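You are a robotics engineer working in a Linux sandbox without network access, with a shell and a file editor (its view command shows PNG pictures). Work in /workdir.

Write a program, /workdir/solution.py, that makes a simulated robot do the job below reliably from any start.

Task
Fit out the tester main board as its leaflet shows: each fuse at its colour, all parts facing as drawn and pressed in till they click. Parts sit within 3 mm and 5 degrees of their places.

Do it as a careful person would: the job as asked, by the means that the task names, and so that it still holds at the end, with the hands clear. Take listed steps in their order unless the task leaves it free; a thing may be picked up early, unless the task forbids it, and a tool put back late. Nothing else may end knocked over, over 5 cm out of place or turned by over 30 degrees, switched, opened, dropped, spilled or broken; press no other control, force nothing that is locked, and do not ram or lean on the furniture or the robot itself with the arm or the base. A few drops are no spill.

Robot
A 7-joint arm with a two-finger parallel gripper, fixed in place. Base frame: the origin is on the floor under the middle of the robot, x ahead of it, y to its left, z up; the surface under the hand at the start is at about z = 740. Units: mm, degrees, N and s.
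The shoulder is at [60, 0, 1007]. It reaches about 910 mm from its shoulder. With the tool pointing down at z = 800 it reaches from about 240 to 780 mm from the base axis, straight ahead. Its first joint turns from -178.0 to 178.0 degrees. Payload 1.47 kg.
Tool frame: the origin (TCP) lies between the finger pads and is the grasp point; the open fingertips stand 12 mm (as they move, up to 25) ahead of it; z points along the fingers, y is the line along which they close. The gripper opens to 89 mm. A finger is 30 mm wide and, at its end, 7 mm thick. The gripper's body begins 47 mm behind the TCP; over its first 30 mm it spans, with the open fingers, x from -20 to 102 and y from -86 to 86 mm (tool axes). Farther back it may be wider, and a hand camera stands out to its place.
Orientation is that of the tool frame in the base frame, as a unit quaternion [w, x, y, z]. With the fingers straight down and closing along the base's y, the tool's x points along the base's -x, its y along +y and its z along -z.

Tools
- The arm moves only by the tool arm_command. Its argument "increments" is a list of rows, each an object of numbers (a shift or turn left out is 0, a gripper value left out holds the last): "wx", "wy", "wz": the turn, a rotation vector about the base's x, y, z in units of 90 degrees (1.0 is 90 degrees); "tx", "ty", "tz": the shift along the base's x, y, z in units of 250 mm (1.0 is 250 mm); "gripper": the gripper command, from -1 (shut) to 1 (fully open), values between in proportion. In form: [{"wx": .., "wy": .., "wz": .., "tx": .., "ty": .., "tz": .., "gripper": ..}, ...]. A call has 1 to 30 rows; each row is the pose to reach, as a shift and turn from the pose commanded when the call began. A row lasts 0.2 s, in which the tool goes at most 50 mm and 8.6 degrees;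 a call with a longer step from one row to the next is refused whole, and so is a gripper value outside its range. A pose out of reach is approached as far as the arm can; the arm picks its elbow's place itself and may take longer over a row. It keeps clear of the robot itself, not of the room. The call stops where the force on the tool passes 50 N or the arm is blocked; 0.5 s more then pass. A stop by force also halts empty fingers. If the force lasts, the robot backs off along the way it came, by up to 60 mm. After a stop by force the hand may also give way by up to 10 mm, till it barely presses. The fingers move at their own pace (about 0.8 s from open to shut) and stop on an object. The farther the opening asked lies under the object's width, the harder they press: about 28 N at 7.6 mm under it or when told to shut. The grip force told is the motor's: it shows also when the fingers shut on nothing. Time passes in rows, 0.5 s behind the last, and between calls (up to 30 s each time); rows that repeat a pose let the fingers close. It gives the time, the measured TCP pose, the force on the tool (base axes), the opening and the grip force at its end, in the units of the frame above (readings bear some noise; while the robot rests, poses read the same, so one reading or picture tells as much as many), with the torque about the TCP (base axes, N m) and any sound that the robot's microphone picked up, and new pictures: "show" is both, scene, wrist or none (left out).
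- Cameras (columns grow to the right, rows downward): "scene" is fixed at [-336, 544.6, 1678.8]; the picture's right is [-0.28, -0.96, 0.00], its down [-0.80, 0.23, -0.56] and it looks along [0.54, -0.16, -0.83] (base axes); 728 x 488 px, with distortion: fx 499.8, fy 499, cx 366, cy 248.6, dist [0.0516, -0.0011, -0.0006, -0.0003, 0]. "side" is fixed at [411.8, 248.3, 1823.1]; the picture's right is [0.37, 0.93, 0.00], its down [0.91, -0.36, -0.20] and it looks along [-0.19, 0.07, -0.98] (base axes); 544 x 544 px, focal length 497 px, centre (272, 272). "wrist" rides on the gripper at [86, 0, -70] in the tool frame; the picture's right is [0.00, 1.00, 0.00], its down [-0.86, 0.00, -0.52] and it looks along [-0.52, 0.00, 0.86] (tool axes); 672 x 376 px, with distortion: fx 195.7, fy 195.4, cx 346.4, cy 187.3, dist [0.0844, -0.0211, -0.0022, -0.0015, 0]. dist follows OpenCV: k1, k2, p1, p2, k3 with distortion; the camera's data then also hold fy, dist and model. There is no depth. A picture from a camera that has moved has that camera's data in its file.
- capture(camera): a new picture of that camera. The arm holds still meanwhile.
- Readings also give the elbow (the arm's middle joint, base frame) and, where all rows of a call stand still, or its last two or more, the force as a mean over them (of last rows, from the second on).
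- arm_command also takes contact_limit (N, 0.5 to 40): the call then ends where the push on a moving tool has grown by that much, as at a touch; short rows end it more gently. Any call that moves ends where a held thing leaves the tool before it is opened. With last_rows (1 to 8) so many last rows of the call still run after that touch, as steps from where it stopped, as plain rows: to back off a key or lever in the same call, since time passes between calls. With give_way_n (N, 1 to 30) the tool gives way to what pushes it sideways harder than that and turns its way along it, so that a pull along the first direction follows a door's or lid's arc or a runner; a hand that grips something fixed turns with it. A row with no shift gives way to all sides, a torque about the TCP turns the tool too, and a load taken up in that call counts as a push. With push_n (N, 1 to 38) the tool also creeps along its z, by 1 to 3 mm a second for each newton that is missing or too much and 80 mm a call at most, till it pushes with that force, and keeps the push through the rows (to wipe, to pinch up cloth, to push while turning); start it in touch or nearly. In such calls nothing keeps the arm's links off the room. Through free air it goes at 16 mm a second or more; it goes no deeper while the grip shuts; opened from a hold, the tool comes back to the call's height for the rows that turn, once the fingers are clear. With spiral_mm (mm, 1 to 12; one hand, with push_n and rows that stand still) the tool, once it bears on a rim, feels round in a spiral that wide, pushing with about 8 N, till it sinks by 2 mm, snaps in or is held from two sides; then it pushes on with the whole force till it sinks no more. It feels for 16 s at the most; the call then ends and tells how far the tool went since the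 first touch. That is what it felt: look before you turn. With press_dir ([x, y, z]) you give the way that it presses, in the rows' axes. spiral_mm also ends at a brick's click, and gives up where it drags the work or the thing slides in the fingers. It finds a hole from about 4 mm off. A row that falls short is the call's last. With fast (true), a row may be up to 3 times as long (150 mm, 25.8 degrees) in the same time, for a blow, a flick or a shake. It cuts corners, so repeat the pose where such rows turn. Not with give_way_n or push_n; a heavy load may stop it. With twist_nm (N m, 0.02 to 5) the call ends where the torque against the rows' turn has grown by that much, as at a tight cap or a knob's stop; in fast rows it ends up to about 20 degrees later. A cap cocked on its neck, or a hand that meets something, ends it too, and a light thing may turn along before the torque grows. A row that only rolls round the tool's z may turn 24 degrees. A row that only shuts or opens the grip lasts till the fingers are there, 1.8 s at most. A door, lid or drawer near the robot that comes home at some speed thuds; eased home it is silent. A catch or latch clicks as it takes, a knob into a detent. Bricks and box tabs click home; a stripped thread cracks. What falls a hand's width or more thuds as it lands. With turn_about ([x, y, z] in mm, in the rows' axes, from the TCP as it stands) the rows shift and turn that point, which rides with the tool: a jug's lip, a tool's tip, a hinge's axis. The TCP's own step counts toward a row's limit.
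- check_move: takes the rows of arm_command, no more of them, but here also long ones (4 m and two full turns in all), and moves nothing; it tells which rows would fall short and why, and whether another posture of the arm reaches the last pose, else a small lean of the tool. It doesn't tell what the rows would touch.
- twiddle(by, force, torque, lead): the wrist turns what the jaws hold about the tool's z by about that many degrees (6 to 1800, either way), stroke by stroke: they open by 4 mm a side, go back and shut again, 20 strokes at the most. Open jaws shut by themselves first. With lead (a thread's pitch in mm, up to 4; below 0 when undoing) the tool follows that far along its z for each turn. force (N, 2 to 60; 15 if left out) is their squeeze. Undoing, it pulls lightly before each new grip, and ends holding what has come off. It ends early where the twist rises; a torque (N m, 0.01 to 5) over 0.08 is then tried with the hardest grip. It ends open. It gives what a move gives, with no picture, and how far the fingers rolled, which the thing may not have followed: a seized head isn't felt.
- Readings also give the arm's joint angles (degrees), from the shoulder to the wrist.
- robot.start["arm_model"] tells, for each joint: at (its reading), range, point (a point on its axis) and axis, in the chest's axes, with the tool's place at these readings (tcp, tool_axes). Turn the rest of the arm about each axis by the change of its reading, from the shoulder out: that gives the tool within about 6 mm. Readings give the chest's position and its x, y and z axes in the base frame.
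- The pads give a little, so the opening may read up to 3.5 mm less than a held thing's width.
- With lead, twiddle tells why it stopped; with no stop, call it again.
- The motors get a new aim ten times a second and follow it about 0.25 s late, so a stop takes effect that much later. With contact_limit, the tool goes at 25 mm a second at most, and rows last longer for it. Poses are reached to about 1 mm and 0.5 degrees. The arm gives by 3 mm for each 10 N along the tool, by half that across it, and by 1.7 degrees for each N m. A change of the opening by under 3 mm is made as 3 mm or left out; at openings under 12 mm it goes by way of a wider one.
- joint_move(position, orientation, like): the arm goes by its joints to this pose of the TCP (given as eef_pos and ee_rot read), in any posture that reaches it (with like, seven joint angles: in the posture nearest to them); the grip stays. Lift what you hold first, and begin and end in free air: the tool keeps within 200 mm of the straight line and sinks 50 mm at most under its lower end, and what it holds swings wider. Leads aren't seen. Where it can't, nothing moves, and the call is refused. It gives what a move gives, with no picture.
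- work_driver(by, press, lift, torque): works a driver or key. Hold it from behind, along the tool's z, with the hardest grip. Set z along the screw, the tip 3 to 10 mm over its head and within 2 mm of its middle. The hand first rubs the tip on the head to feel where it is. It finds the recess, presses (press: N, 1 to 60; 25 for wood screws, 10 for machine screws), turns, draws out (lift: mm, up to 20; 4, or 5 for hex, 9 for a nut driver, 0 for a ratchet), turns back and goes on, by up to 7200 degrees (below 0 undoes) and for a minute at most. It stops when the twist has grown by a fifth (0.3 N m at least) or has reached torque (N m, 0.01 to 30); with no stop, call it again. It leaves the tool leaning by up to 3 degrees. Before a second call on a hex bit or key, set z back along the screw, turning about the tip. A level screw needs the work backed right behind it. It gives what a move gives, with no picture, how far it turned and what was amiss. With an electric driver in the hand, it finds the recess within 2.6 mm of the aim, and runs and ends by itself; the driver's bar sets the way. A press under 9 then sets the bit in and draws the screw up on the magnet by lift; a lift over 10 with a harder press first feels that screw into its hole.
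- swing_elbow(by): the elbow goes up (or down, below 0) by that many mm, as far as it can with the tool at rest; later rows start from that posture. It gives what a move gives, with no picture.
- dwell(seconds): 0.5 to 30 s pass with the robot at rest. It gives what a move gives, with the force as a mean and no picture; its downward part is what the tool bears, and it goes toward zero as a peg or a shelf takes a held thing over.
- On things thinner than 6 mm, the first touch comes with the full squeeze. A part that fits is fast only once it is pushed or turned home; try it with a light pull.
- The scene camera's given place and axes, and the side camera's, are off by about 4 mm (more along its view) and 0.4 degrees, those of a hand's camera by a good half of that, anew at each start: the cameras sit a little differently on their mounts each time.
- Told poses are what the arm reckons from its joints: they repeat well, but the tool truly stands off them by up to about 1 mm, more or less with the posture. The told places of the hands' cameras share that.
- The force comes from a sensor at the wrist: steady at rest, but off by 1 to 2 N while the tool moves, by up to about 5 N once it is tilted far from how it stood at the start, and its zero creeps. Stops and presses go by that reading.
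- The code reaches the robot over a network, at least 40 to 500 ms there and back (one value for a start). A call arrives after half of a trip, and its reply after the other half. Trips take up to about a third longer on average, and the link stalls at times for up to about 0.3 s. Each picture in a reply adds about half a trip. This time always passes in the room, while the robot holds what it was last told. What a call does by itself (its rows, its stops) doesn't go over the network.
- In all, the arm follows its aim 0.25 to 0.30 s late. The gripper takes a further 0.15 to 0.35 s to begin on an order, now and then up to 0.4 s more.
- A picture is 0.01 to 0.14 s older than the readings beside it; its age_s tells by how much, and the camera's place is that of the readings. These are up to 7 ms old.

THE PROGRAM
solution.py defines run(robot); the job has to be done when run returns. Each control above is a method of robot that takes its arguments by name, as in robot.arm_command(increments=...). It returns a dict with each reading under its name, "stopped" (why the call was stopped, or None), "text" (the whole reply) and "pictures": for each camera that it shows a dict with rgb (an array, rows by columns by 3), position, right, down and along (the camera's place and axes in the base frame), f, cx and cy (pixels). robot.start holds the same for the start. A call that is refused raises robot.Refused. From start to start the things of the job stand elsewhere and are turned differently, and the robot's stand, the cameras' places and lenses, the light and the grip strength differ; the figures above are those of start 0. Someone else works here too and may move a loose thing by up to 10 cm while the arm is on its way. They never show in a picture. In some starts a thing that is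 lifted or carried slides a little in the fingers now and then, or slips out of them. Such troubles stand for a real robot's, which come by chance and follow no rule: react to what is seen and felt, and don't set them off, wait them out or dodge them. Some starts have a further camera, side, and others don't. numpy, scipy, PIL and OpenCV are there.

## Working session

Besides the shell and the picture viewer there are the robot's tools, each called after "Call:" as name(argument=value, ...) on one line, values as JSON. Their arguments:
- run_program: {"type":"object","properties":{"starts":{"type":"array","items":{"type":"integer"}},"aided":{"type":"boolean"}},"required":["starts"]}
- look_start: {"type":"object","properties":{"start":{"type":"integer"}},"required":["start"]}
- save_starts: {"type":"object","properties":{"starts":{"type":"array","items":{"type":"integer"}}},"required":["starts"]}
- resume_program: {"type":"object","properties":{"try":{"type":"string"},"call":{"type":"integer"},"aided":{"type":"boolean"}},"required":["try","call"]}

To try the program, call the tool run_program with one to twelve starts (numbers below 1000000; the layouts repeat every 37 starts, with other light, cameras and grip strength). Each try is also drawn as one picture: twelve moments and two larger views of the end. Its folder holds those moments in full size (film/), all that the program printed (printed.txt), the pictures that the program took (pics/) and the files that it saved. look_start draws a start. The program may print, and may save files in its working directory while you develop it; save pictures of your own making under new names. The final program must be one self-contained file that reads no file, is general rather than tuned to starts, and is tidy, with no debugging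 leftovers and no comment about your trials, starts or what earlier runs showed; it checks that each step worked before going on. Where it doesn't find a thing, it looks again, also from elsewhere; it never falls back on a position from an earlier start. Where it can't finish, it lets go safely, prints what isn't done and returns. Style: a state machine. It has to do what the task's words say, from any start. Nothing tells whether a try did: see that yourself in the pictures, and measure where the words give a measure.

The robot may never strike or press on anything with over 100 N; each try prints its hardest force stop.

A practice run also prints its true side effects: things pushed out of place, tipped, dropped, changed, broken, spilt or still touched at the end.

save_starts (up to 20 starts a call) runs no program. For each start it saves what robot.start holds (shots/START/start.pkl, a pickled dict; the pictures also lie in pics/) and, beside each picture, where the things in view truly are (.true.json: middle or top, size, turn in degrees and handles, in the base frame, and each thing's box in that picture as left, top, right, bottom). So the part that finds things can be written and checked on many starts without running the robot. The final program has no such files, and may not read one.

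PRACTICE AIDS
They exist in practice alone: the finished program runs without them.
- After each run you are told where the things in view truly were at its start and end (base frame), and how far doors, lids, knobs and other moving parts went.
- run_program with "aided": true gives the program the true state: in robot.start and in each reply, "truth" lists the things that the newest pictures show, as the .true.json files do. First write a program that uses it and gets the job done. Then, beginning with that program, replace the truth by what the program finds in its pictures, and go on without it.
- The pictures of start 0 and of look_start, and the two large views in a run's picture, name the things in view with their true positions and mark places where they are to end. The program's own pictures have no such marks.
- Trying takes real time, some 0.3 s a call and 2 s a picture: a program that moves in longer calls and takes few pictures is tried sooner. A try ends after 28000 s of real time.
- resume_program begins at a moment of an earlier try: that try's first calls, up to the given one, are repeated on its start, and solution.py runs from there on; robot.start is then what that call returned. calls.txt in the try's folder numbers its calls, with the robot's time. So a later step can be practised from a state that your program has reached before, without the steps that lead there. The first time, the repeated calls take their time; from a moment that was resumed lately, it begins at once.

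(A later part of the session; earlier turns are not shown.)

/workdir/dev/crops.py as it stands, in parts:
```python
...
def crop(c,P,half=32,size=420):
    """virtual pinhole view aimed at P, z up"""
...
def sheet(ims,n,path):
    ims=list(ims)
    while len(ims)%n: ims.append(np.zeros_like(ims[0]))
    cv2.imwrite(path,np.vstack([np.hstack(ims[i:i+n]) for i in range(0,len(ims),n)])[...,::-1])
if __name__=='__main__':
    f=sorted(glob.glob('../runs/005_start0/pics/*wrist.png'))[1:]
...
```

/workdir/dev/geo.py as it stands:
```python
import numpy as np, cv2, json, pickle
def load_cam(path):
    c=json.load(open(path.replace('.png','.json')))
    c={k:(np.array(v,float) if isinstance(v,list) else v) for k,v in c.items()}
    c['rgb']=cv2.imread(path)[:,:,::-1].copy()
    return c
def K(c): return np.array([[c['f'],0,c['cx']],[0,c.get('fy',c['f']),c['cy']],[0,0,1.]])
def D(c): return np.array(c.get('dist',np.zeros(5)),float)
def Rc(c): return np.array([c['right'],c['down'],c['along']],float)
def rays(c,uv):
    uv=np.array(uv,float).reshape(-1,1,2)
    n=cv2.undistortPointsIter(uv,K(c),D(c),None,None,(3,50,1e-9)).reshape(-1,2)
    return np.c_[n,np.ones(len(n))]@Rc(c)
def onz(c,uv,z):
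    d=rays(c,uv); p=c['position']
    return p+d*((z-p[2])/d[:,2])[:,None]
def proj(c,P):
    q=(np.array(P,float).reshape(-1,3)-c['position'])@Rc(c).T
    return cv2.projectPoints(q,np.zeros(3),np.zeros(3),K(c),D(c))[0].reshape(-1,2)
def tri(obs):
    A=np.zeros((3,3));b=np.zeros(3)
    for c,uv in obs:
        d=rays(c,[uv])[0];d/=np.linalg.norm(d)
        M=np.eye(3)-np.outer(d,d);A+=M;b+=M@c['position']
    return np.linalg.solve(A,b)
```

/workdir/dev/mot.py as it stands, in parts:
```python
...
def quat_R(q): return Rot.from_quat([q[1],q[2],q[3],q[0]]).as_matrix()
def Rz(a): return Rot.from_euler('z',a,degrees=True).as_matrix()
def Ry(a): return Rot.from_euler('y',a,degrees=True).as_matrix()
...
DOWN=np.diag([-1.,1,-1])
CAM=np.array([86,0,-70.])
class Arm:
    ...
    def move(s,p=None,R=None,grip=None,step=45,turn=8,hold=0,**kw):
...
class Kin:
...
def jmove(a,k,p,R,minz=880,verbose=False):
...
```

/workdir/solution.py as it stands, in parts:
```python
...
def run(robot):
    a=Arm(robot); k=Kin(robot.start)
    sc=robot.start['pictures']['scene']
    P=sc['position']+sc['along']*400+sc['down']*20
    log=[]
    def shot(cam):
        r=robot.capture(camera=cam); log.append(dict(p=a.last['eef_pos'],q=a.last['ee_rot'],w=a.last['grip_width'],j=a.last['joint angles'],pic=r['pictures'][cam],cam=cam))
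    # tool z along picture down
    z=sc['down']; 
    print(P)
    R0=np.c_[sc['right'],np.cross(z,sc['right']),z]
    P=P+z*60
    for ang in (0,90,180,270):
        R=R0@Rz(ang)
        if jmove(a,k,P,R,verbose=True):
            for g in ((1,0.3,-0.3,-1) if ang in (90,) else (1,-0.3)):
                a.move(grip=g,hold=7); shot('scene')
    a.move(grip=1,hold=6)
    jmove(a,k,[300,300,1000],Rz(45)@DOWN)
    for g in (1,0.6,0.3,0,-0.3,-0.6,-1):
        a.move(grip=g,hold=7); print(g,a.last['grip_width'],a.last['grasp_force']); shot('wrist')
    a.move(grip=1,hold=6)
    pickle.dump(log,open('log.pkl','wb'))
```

Call:
run_program(starts=[8])

```text
start 8: the program ran to its end; ended at 62 s after 33 calls; force stops 0; side effects: none; picture: runs/006_start8/film.png
truly, at the start (base frame, mm): load module middle [605.0, 274.0, 754.0], turned 71.0 degrees; load module middle [341.0, 170.0, 754.0], turned -109.0 degrees; load module middle [277.0, 160.0, 752.0], turned 177.0 degrees; load module middle [538.0, 100.0, 754.0], turned -121.0 degrees; blue relay middle [55.0, 676.0, 751.0], turned -114.0 degrees; blue relay middle [8.0, 620.0, 751.0], turned 113.0 degrees; blue relay middle [154.0, 732.0, 751.0], turned 86.0 degrees; blue relay middle [-22.0, 475.0, 751.0], turned -86.0 degrees; green blade fuse middle [2.0, 445.0, 744.0], turned 52.0 degrees; red blade fuse middle [80.0, 585.0, 765.0], turned -45.0 degrees; yellow blade fuse middle [166.0, 362.0, 744.0], turned -40.0 degrees; orange blade fuse middle [-44.0, 524.0, 744.0], turned -145.0 degrees; green terminal block middle [584.0, 159.0, 747.0], turned -112.0 degrees; green terminal block middle [374.0, 348.0, 763.0], turned 45.0 degrees; green terminal block middle [427.0, 294.0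, 750.0], turned -159.0 degrees; green terminal block middle [567.0, 316.0, 747.0], turned -41.0 degrees
truly, at the end (base frame, mm): load module middle [605.0, 274.0, 754.0], turned 71.0 degrees; load module middle [341.0, 170.0, 754.0], turned -109.0 degrees; load module middle [277.0, 160.0, 752.0], turned 177.0 degrees; load module middle [538.0, 100.0, 754.0], turned -121.0 degrees; blue relay middle [55.0, 676.0, 751.0], turned -114.0 degrees; blue relay middle [8.0, 620.0, 751.0], turned 113.0 degrees; blue relay middle [154.0, 732.0, 751.0], turned 86.0 degrees; blue relay middle [-22.0, 475.0, 751.0], turned -86.0 degrees; green blade fuse middle [2.0, 445.0, 744.0], turned 52.0 degrees; red blade fuse middle [80.0, 585.0, 765.0], turned -45.0 degrees; yellow blade fuse middle [166.0, 362.0, 744.0], turned -40.0 degrees; orange blade fuse middle [-44.0, 524.0, 744.0], turned -145.0 degrees; green terminal block middle [584.0, 159.0, 747.0], turned -112.0 degrees; green terminal block middle [374.0, 348.0, 763.0], turned 45.0 degrees; green terminal block middle [427.0, 294.0, 750.0], turned -159.0 degrees; green terminal block middle [567.0, 316.0, 747.0], turned -41.0 degrees
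[ 391.8  -83.8 1135.8]
jm [-15.8 -34.4  13.5 135.9 -29.6  69.9  -6.6] [-15.6, -34.3, 13.3, 135.9, -29.7, 69.8, -6.6] None
refused it found no way there; nothing moved
jm [-53.4 -47.6  39.6 137.5  -3.4  62.3 150.7] [-53.6, -47.8, 39.5, 137.6, -2.9, 62.3, 150.2] None
jm [ -47.   -44.    35.6  137.4   -9.3   63.  -114.1] [-42.6, -42.0, 32.6, 137.3, -12.9, 63.6, -111.0] None
1 88.8 0.0
0.6 71.0 0.1
0.3 58.1 0.1
0 43.9 0.1
-0.3 30.7 0.0
-0.6 18.2 0.3
-1 0.0 22.8
```

```bash
cd /workdir/dev; cat > grip.py <<'EOF'
from geo import *
from mot import quat_R
from crops import sheet
log=pickle.load(open('../runs/006_start8/log.pkl','rb'))
ims=[]
for e in log:
    if e['cam']!='scene': continue
    c=e['pic']; R=quat_R(e['q']); p=np.array(e['p'])
    s=2.2
    X,Z=np.meshgrid(np.arange(-110,120,1/s),np.arange(-200,50,1/s))
    P=p+X[...,None]*R[:,0]+Z[...,None]*R[:,2]
    uv=proj(c,P.reshape(-1,3)).reshape(*X.shape,2).astype(np.float32)
    im=cv2.remap(c['rgb'],uv[...,0],uv[...,1],cv2.INTER_CUBIC)
    ims.append(c['rgb'])
    print(e['w'],R.T@(c['position']-p))
sheet([ims[i] for i in (0,1,2,4)],2,'/tmp/a.png')
sheet([e['pic']['rgb'] for e in log if e['cam']=='wrist' and round(e['w']) in (89,44,31,0)],2,'/tmp/b.png')
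EOF
python3 grip.py
```

```text
88.8 [ -1.52406843 399.98652384 -80.62628581]
31.4 [ -1.52406843 399.98652384 -80.62628581]
88.8 [ 3.36731503e-01 -4.00074297e+02 -8.10184739e+01]
31.7 [ 3.36731503e-01 -4.00074297e+02 -8.10184739e+01]
88.8 [-400.03307077    0.95315704  -79.8721089 ]
31.4 [-400.03307077    0.95315704  -79.8721089 ]
```

View /tmp/a.png

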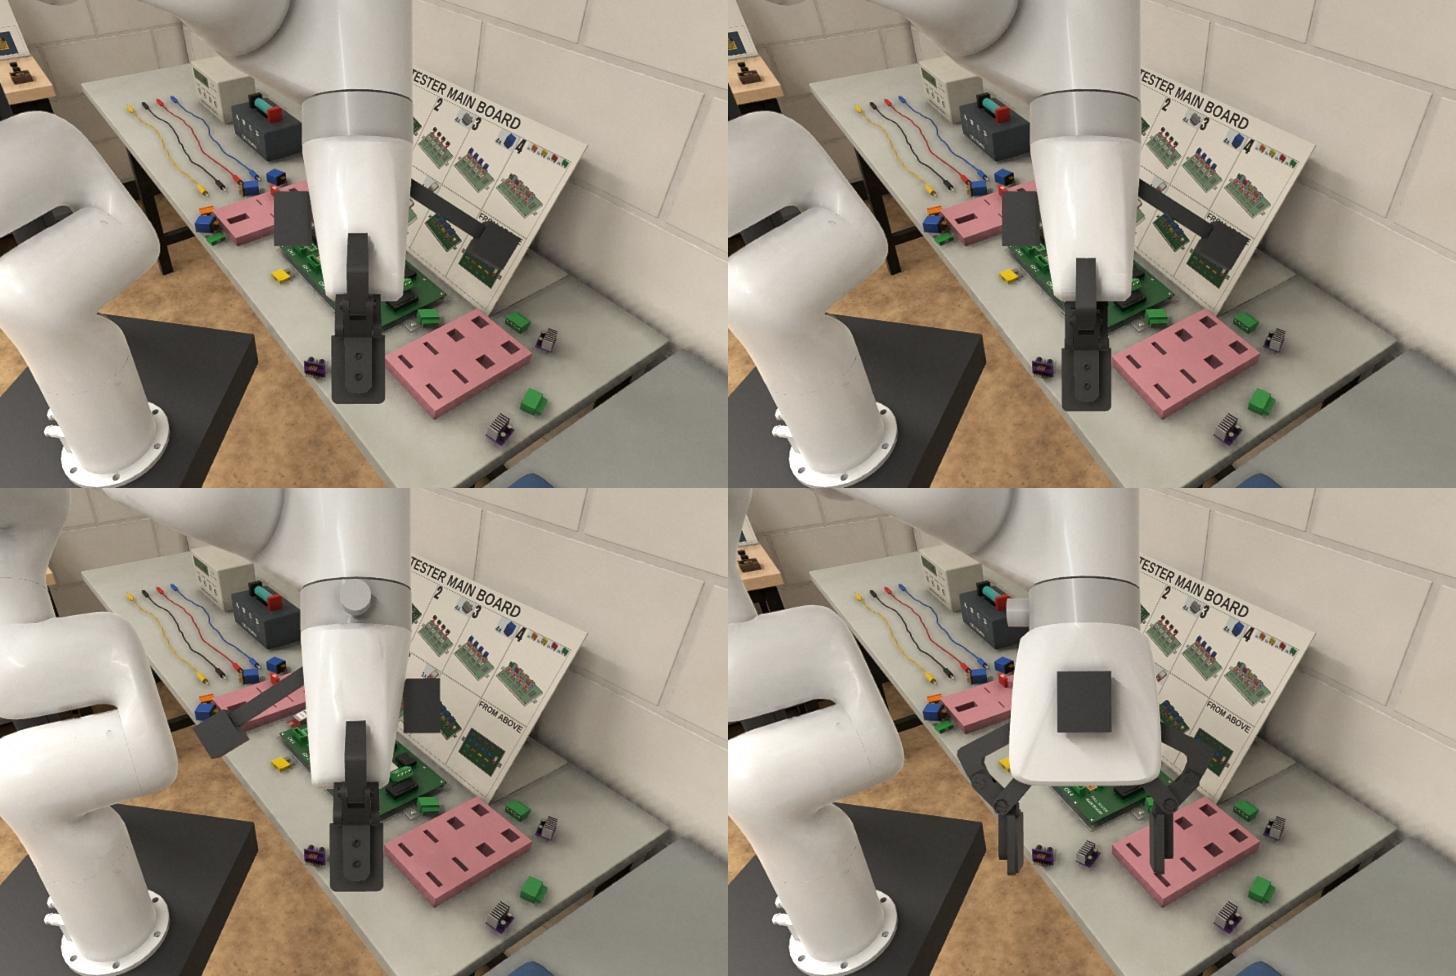

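View /tmp/b.png

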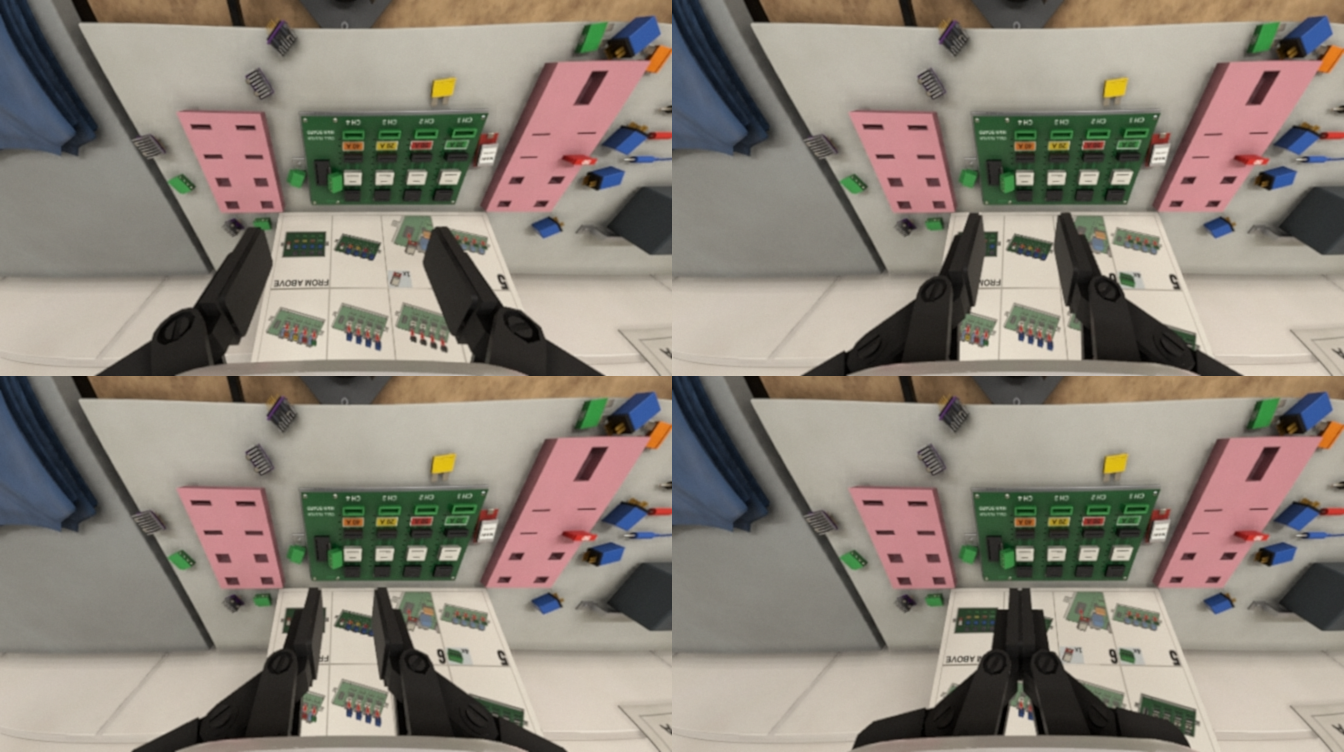

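```bash
cd /workdir/dev; cat > grip2.py <<'EOF'
from geo import *
from mot import quat_R
from crops import sheet
log=pickle.load(open('../runs/006_start8/log.pkl','rb'))
ims=[]
def grid(e,ax,off,lo,hi,zlo,zhi,s):
    c=e['pic']; R=quat_R(e['q']); p=np.array(e['p'])
    X,Z=np.meshgrid(np.arange(lo,hi,1/s),np.arange(zlo,zhi,1/s))
    P=p+X[...,None]*R[:,ax]+Z[...,None]*R[:,2]+off*R[:,1-ax]
    uv=proj(c,P.reshape(-1,3)).reshape(*X.shape,2).astype(np.float32)
    im=cv2.remap(c['rgb'],uv[...,0],uv[...,1],cv2.INTER_CUBIC)
    im=(255*(im/255.)**.7).astype(np.uint8)
    for x in range(-120,130,20):
        cv2.line(im,(int((x-lo)*s),0),(int((x-lo)*s),2000),(255,0,0) if x==0 else (0,160,255),1); cv2.putText(im,str(x),(int((x-lo)*s)+2,12),0,.4,(255,0,0))
    for z in range(-280,60,20):
        cv2.line(im,(0,int((z-zlo)*s)),(2000,int((z-zlo)*s)),(255,0,0) if z==0 else (0,160,255),1); cv2.putText(im,str(z),(2,int((z-zlo)*s)-2),0,.4,(255,0,0))
    return im
sheet([grid(log[0],0,0,-100,125,-220,40,2.4),grid(log[4],1,0,-112.5,112.5,-220,40,2.4),grid(log[5],1,0,-112.5,112.5,-220,40,2.4)],3,'/tmp/a.png')
for s in range(0,27,3):
    st=pickle.load(open(f'../shots/{s}/start.pkl','rb')); R=quat_R(st['ee_rot']); c=st['pictures']['wrist']
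    print(s,np.round(R.T@(c['position']-st['eef_pos']),1),np.round(R.T@c['along'],4),np.round(R.T@c['right'],4),c['cx'],c['cy'],c['dist'])
EOF
python3 grip2.py
```

```text
0 [ 85.1  -0.7 -70.6] [-0.5158  0.0012  0.8568] [ 7.e-04  1.e+00 -9.e-04] 346.4 187.3 [ 0.0844 -0.0211 -0.0022 -0.0015  0.    ]
3 [ 85.4   0.8 -70.4] [-5.17e-01 -6.00e-04  8.56e-01] [-4.e-04  1.e+00  5.e-04] 346.4 187.3 [ 0.0844 -0.0211 -0.0022 -0.0015  0.    ]
6 [ 85.4   0.8 -70.5] [-5.160e-01  3.000e-04  8.566e-01] [1.9e-03 1.0e+00 8.0e-04] 346.4 187.3 [ 0.0844 -0.0211 -0.0022 -0.0015  0.    ]
9 [ 85.5  -0.5 -70.3] [-5.17e-01  8.00e-04  8.56e-01] [ 1.2e-03  1.0e+00 -2.0e-04] 346.4 187.3 [ 0.0844 -0.0211 -0.0022 -0.0015  0.    ]
12 [ 86.1  -0.4 -70.4] [-5.179e-01  2.000e-04  8.554e-01] [-0.0012  1.     -0.001 ] 346.4 187.3 [ 0.0844 -0.0211 -0.0022 -0.0015  0.    ]
15 [ 85.1  -0.5 -70.4] [-5.182e-01 -2.000e-04  8.552e-01] [3.e-04 1.e+00 5.e-04] 346.4 187.3 [ 0.0844 -0.0211 -0.0022 -0.0015  0.    ]
18 [ 85.7  -0.5 -70.3] [-5.159e-01 -1.000e-04  8.567e-01] [7.e-04 1.e+00 6.e-04] 346.4 187.3 [ 0.0844 -0.0211 -0.0022 -0.0015  0.    ]
21 [ 85.    0.6 -70.3] [-0.5172 -0.0014  0.8559] [-1.2e-03  1.0e+00  9.0e-04] 346.4 187.3 [ 0.0844 -0.0211 -0.0022 -0.0015  0.    ]
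24 [ 85.1   0.3 -70.2] [-5.179e-01 -8.000e-04  8.555e-01] [-4.e-04  1.e+00  6.e-04] 346.4 187.3 [ 0.0844 -0.0211 -0.0022 -0.0015  0.    ]
```

View /tmp/a.png

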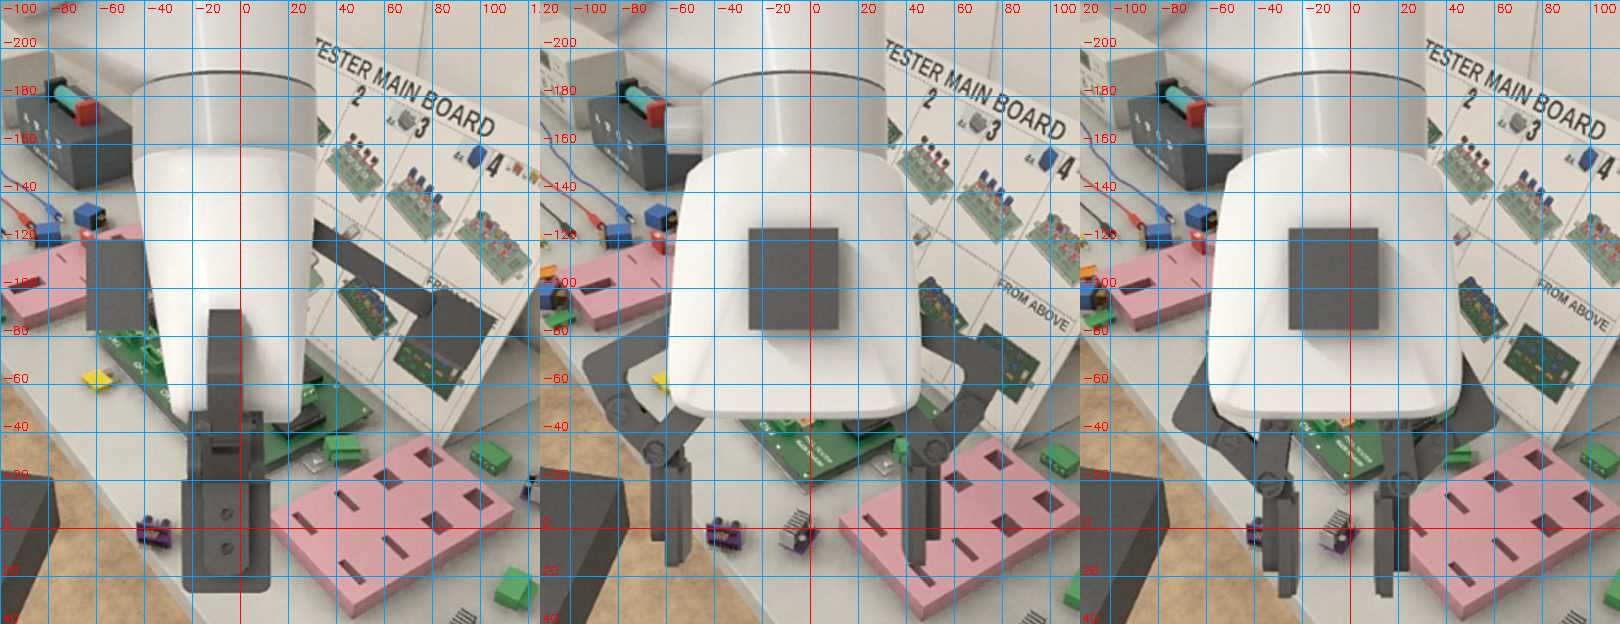

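```bash
cd /workdir; cat > solution.py <<'EOF'
import sys,time; sys.path.insert(0,'/workdir/dev')
from mot import *
np.set_printoptions(precision=1,suppress=True)
def run(robot):
    a=Arm(robot); k=Kin(robot.start)
    log=[]
    def shot(tag):
        r=a.move(show='wrist',hold=1); log.append(dict(tag=tag,p=r['eef_pos'],q=r['ee_rot'],w=r['grip_width'],j=r['joint angles'],pic=r['pictures']['wrist']))
    u=np.array([.707,-.707,0]); v=np.array([.707,.707,0]); z=np.array([0,0,1.])
    C=np.array([345,420,754.])
    a.move(a.p+[0,0,20])
    def look(P,az,tilt,dist,tag,off=14):
        R=Rz(az)@Ry(tilt)@DOWN
        d=R@Ry(-31+off)@np.array([0,0,1.])
        p=P-d*dist-R@CAM
        if p[2]<812: print('low',tag,p); p[2]=812
        if jmove(a,k,p+z*60-v*25,R):
            a.move(p); shot(tag); a.move(p+z*60-v*25)
    look(C,45,17,260,'over')
    for x in (-70,70):
        look(C+u*x,45,17,150,'board')
        look(C+u*x,45,-15,160,'board')
    for az in (135,-45):
        for x in (-70,70):
            look(C+u*x-v*10,az,0,150,'board')
    look(C-v*30,-135,0,200,'board')
    for x,y in ((-235,-30),(235,0)):
        look(C+u*x+v*y,45,17,190,'foam')
        look(C+u*x+v*y,45,-20,170,'foam')
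        look(C+u*x+v*y,-45,0,190,'foam')
        look(C+u*x+v*y,135,0,190,'foam')
    pickle.dump(log,open('log.pkl','wb'))
EOF
cd dev; python3 -c "
from geo import *
for s in (11,):
  a=load_cam(f'../shots/{s}/pics/000_scene.png')
  print(onz(a,[[1088-728,710-488],[1150-728,738-488],[1065-728,826-488],[1003-728,790-488]],754).mean(0),onz(a,[[1032-728,874-488]],785))
"
```

```text
[279.07995817 478.80219083 754.        ] [[-15.38695333 593.36102476 785.        ]]
```

```bash
cd /workdir; python3 - <<'EOF'
s=open('solution.py').read()
s=s.replace("[345,420,754.]","[279,479,754.]").replace("    pickle.dump","""    for az in (45,110,-170,-90,-20):
        look(np.array([-15,593,780.]),az,-20,85,'ctl',25)
    pickle.dump""")
open('solution.py','w').write(s)
EOF
```

```text
(no output)
```

Call:
run_program(starts=[11])

```text
start 11: the program ran to its end; ended at 168 s after 89 calls; force stops 0; side effects: none; picture: runs/007_start11/film.png
truly, at the start (base frame, mm): load module middle [307.0, 384.0, 768.0], turned 87.0 degrees; load module middle [363.0, 182.0, 754.0], turned -166.0 degrees; load module middle [373.0, 395.0, 758.0], turned -119.0 degrees; load module middle [609.0, 350.0, 754.0], turned -78.0 degrees; blue relay middle [234.0, 599.0, 775.0], turned -48.0 degrees; blue relay middle [196.0, 662.0, 757.0], turned -59.0 degrees; blue relay middle [28.0, 778.0, 751.0], turned -166.0 degrees; blue relay middle [121.0, 439.0, 751.0], turned -42.0 degrees; green blade fuse middle [81.0, 528.0, 744.0], turned -140.0 degrees; red blade fuse middle [-25.0, 733.0, 744.0], turned 27.0 degrees; yellow blade fuse middle [90.0, 646.0, 765.0], turned -45.0 degrees; orange blade fuse middle [18.0, 665.0, 765.0], turned -45.0 degrees; green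 terminal block middle [186.0, 367.0, 747.0], turned -62.0 degrees; green terminal block middle [469.0, 172.0, 747.0], turned 173.0 degrees; green terminal block middle [298.0, 213.0, 747.0], turned 133.0 degrees; green terminal block middle [379.0, 225.0, 747.0], turned 34.0 degrees
truly, at the end (base frame, mm): load module middle [307.0, 384.0, 768.0], turned 87.0 degrees; load module middle [363.0, 182.0, 754.0], turned -166.0 degrees; load module middle [373.0, 395.0, 758.0], turned -119.0 degrees; load module middle [609.0, 350.0, 754.0], turned -78.0 degrees; blue relay middle [234.0, 599.0, 775.0], turned -48.0 degrees; blue relay middle [196.0, 662.0, 757.0], turned -59.0 degrees; blue relay middle [28.0, 778.0, 751.0], turned -166.0 degrees; blue relay middle [121.0, 439.0, 751.0], turned -42.0 degrees; green blade fuse middle [81.0, 528.0, 744.0], turned -140.0 degrees; red blade fuse middle [-25.0, 733.0, 744.0], turned 27.0 degrees; yellow blade fuse middle [90.0, 646.0, 765.0], turned -45.0 degrees; orange blade fuse middle [18.0, 665.0, 765.0], turned -45.0 degrees; green terminal block middle [186.0, 367.0, 747.0], turned -62.0 degrees; green terminal block middle [469.0, 172.0, 747.0], turned 173.0 degrees; green terminal block middle [298.0, 213.0, 747.0], turned 133.0 degrees; green terminal block middle [379.0, 225.0, 747.0], turned 34.0 degrees
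low board [273.2 572.2 811.9]
low board [372.2 473.2 811.9]
no ik
```

```bash
cd /workdir/dev; python3 -c "
from crops import *
from mot import quat_R
log=pickle.load(open('../runs/007_start11/log.pkl','rb'))
for e in log[::3]:
    R=quat_R(e['q']); c=e['pic']
    print(e['tag'],np.round(R.T@(c['position']-e['p']),2),np.round(R.T@c['along'],4),np.round(R.T@c['right'],4))
print([(i,e['tag']) for i,e in enumerate(log)])
sheet([log[i]['pic']['rgb'][::-1,::-1] for i in (0,1,3,5,8,9,10,14)],2,'/tmp/a.png')
sheet([crop(e['pic'],[-15,593,776],40,400)['rgb'] for e in log if e['tag']=='ctl'],3,'/tmp/b.png')
"
```

```text
over [ 85.16   0.6  -70.53] [-5.156e-01 -7.000e-04  8.569e-01] [-1.2000e-03  1.0001e+00  1.0000e-04]
board [ 85.5    0.38 -70.16] [-5.167e-01  8.000e-04  8.562e-01] [-4.0e-04  1.0e+00 -1.3e-03]
board [ 85.15  -0.27 -70.26] [-5.174e-01 -7.000e-04  8.557e-01] [-8.e-04  1.e+00  4.e-04]
board [ 86.3   -0.74 -70.32] [-5.190e-01 -1.000e-04  8.547e-01] [-8.e-04  1.e+00 -5.e-04]
foam [ 85.26  -0.53 -70.14] [-0.5185  0.0011  0.855 ] [ 3.0e-04  1.0e+00 -1.2e-03]
foam [ 86.3    0.53 -70.37] [-0.5165 -0.0018  0.8563] [-2.e-03  1.e+00  9.e-04]
ctl [ 84.81   0.22 -70.13] [-0.5176 -0.0024  0.8557] [-0.0029  1.      0.0011]
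ctl [ 85.83   0.53 -70.56] [-0.5158 -0.0011  0.8567] [-9.e-04  1.e+00  8.e-04]
[(0, 'over'), (1, 'board'), (2, 'board'), (3, 'board'), (4, 'board'), (5, 'board'), (6, 'board'), (7, 'board'), (8, 'board'), (9, 'board'), (10, 'foam'), (11, 'foam'), (12, 'foam'), (13, 'foam'), (14, 'foam'), (15, 'foam'), (16, 'foam'), (17, 'ctl'), (18, 'ctl'), (19, 'ctl'), (20, 'ctl'), (21, 'ctl')]
```

View /tmp/a.png

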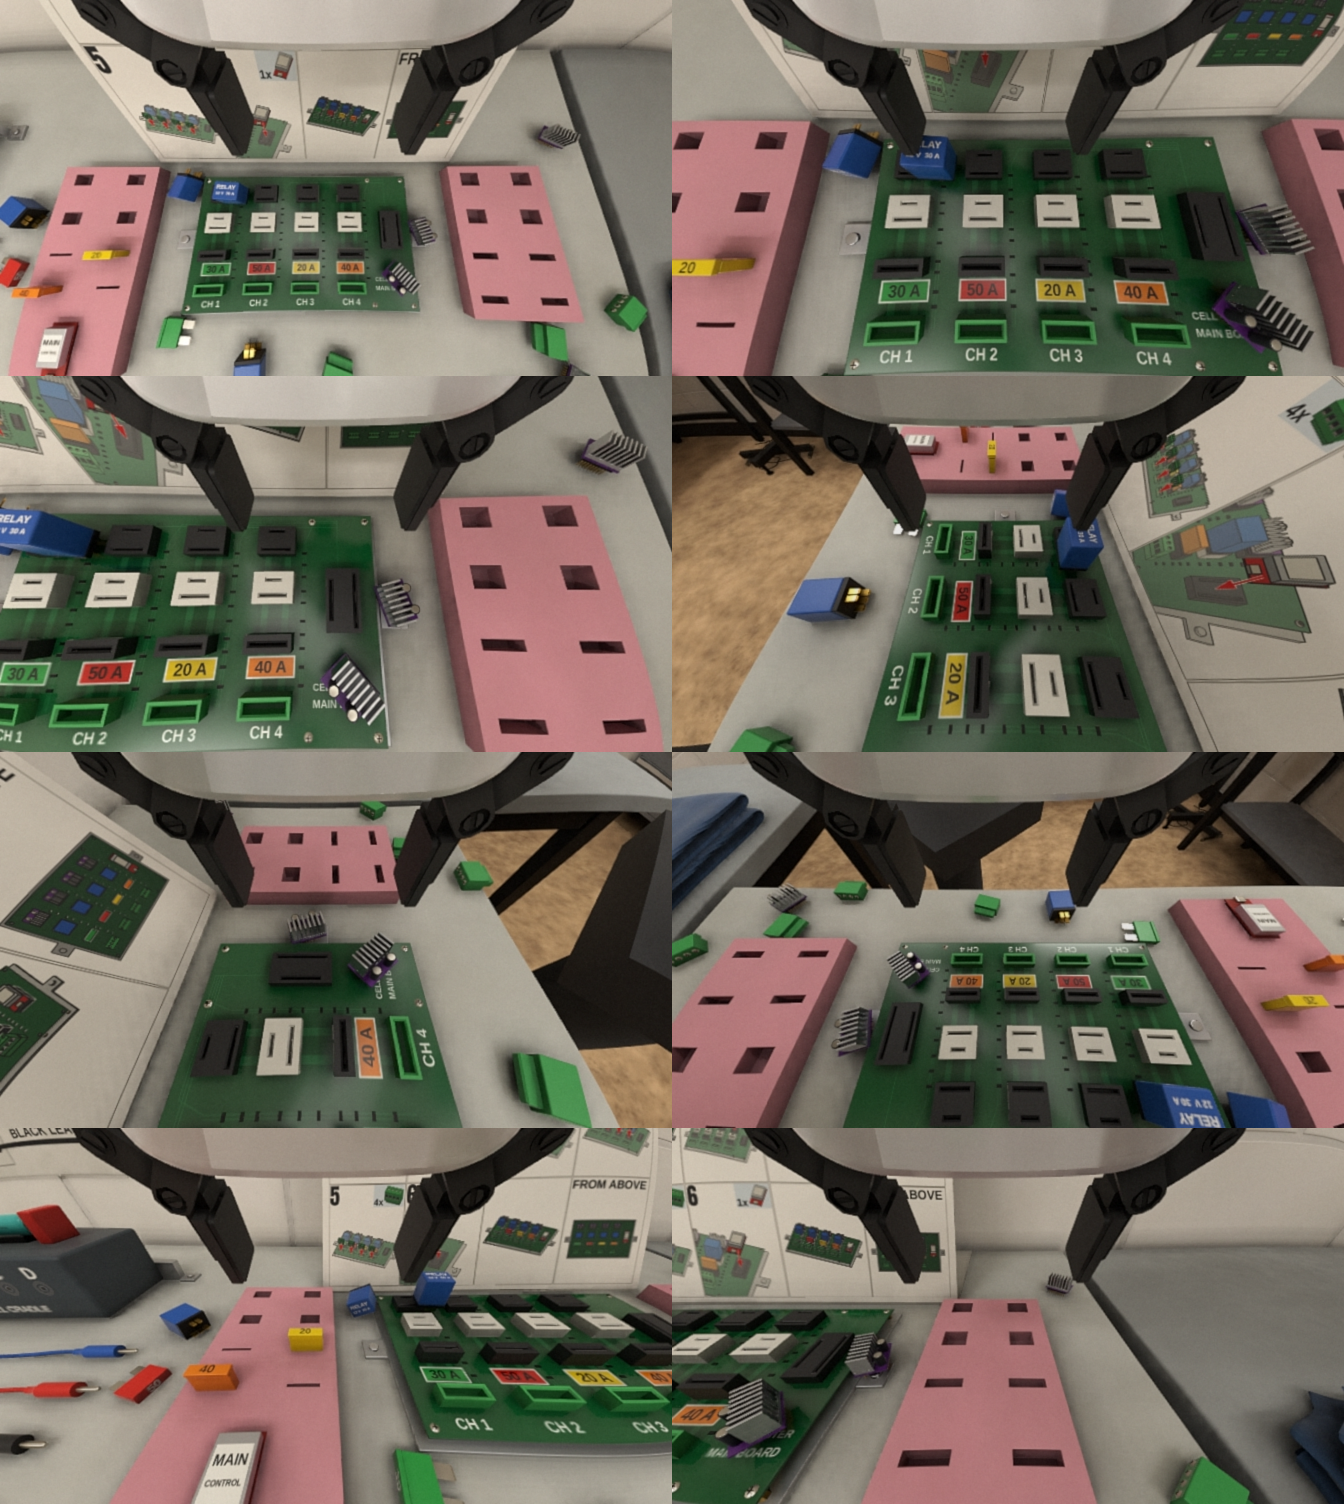

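View /tmp/b.png

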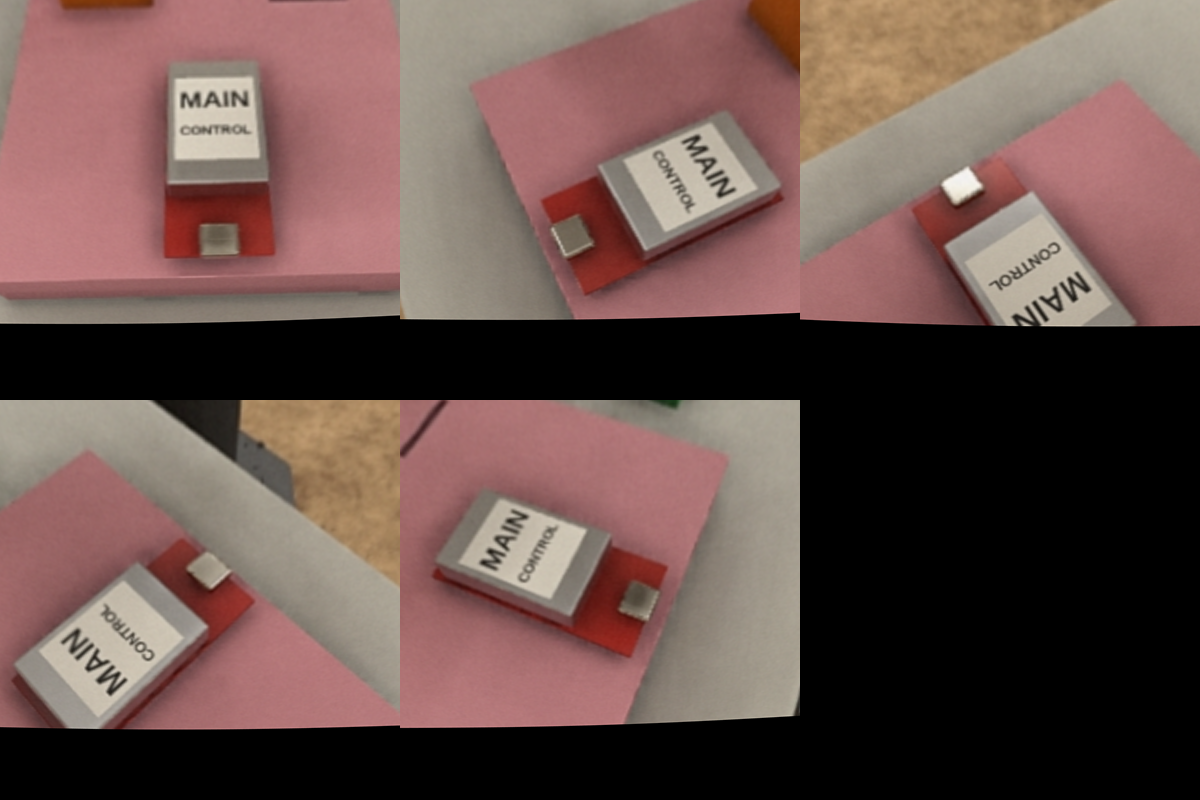

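```bash
cd /workdir/dev; cat > orth.py <<'EOF'
from crops import *
def ortho(c,O,yaw,x0,x1,y0,y1,z,s,gam=.7):
    u=np.array([np.cos(np.radians(yaw)),np.sin(np.radians(yaw)),0]); v=np.array([-u[1],u[0],0])
    X,Y=np.meshgrid(x0+(np.arange(int((x1-x0)*s))+.5)/s,y1-(np.arange(int((y1-y0)*s))+.5)/s)
    P=np.array([O[0],O[1],z])+X[...,None]*u+Y[...,None]*v
    uv=proj(c,P.reshape(-1,3)).reshape(*X.shape,2).astype(np.float32)
    im=cv2.remap(c['rgb'],uv[...,0],uv[...,1],cv2.INTER_CUBIC)
    return (255*(im/255.)**gam).astype(np.uint8)
def ticks(im,x0,x1,y0,y1,s,d=10):
    im=im.copy()
    for x in range(int(np.ceil(x0/d)*d),int(x1),d):
        for y in range(int(np.ceil(y0/d)*d),int(y1),d):
            cv2.circle(im,(int((x-x0)*s),int((y1-y)*s)),1,(255,0,255),-1)
        if x%(2*d)==0: cv2.putText(im,str(x),(int((x-x0)*s)-10,12),0,.4,(255,255,0))
    for y in range(int(np.ceil(y0/d)*d),int(y1),d): cv2.putText(im,str(y),(2,int((y1-y)*s)+4),0,.4,(255,255,0))
    return im
if __name__=='__main__':
    c=load_cam('../runs/004_start0/pics/019_wrist.png')
    b=(-160,160,-90,90)
    sheet([ticks(ortho(c,(255,420),-45,*b,z,4.5),*b,4.5) for z in (754,)],1,'/tmp/a.png')
    log=pickle.load(open('../runs/007_start11/log.pkl','rb'))
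    def t(a,b): return tri([(log[a[0]]['pic'],(671-a[1],375-a[2])),(log[b[0]]['pic'],(671-b[1],375-b[2]))])
    print('relay sock',t((1,1135-672,197),(3,273,567-376)),'header',t((1,1155-672,332),(3,264,706-376)),'label',t((1,1141-672,292),(3,268,666-376)),'fuse',t((1,1148-672,269),(3,271,640-376)),'mod',t((1,1121-672,166),(3,276,542-376)))
    print('foam',t((0,497,179),(3,476,517-376)), t((0,497,179),(14,958-672,1307-1128)))
EOF
python3 orth.py
```

```text
relay sock [323.85662344 479.92916855 759.44051574] header [260.54834414 417.72902653 753.02710655] label [275.30431912 433.43307116 748.21890685] fuse [289.02747607 443.48396072 755.71406264] mod [340.91872951 498.43316042 751.26160492]
foam [436.18822311 402.91931658 806.80444929] [465.87650411 384.30290252 776.38842804]
```

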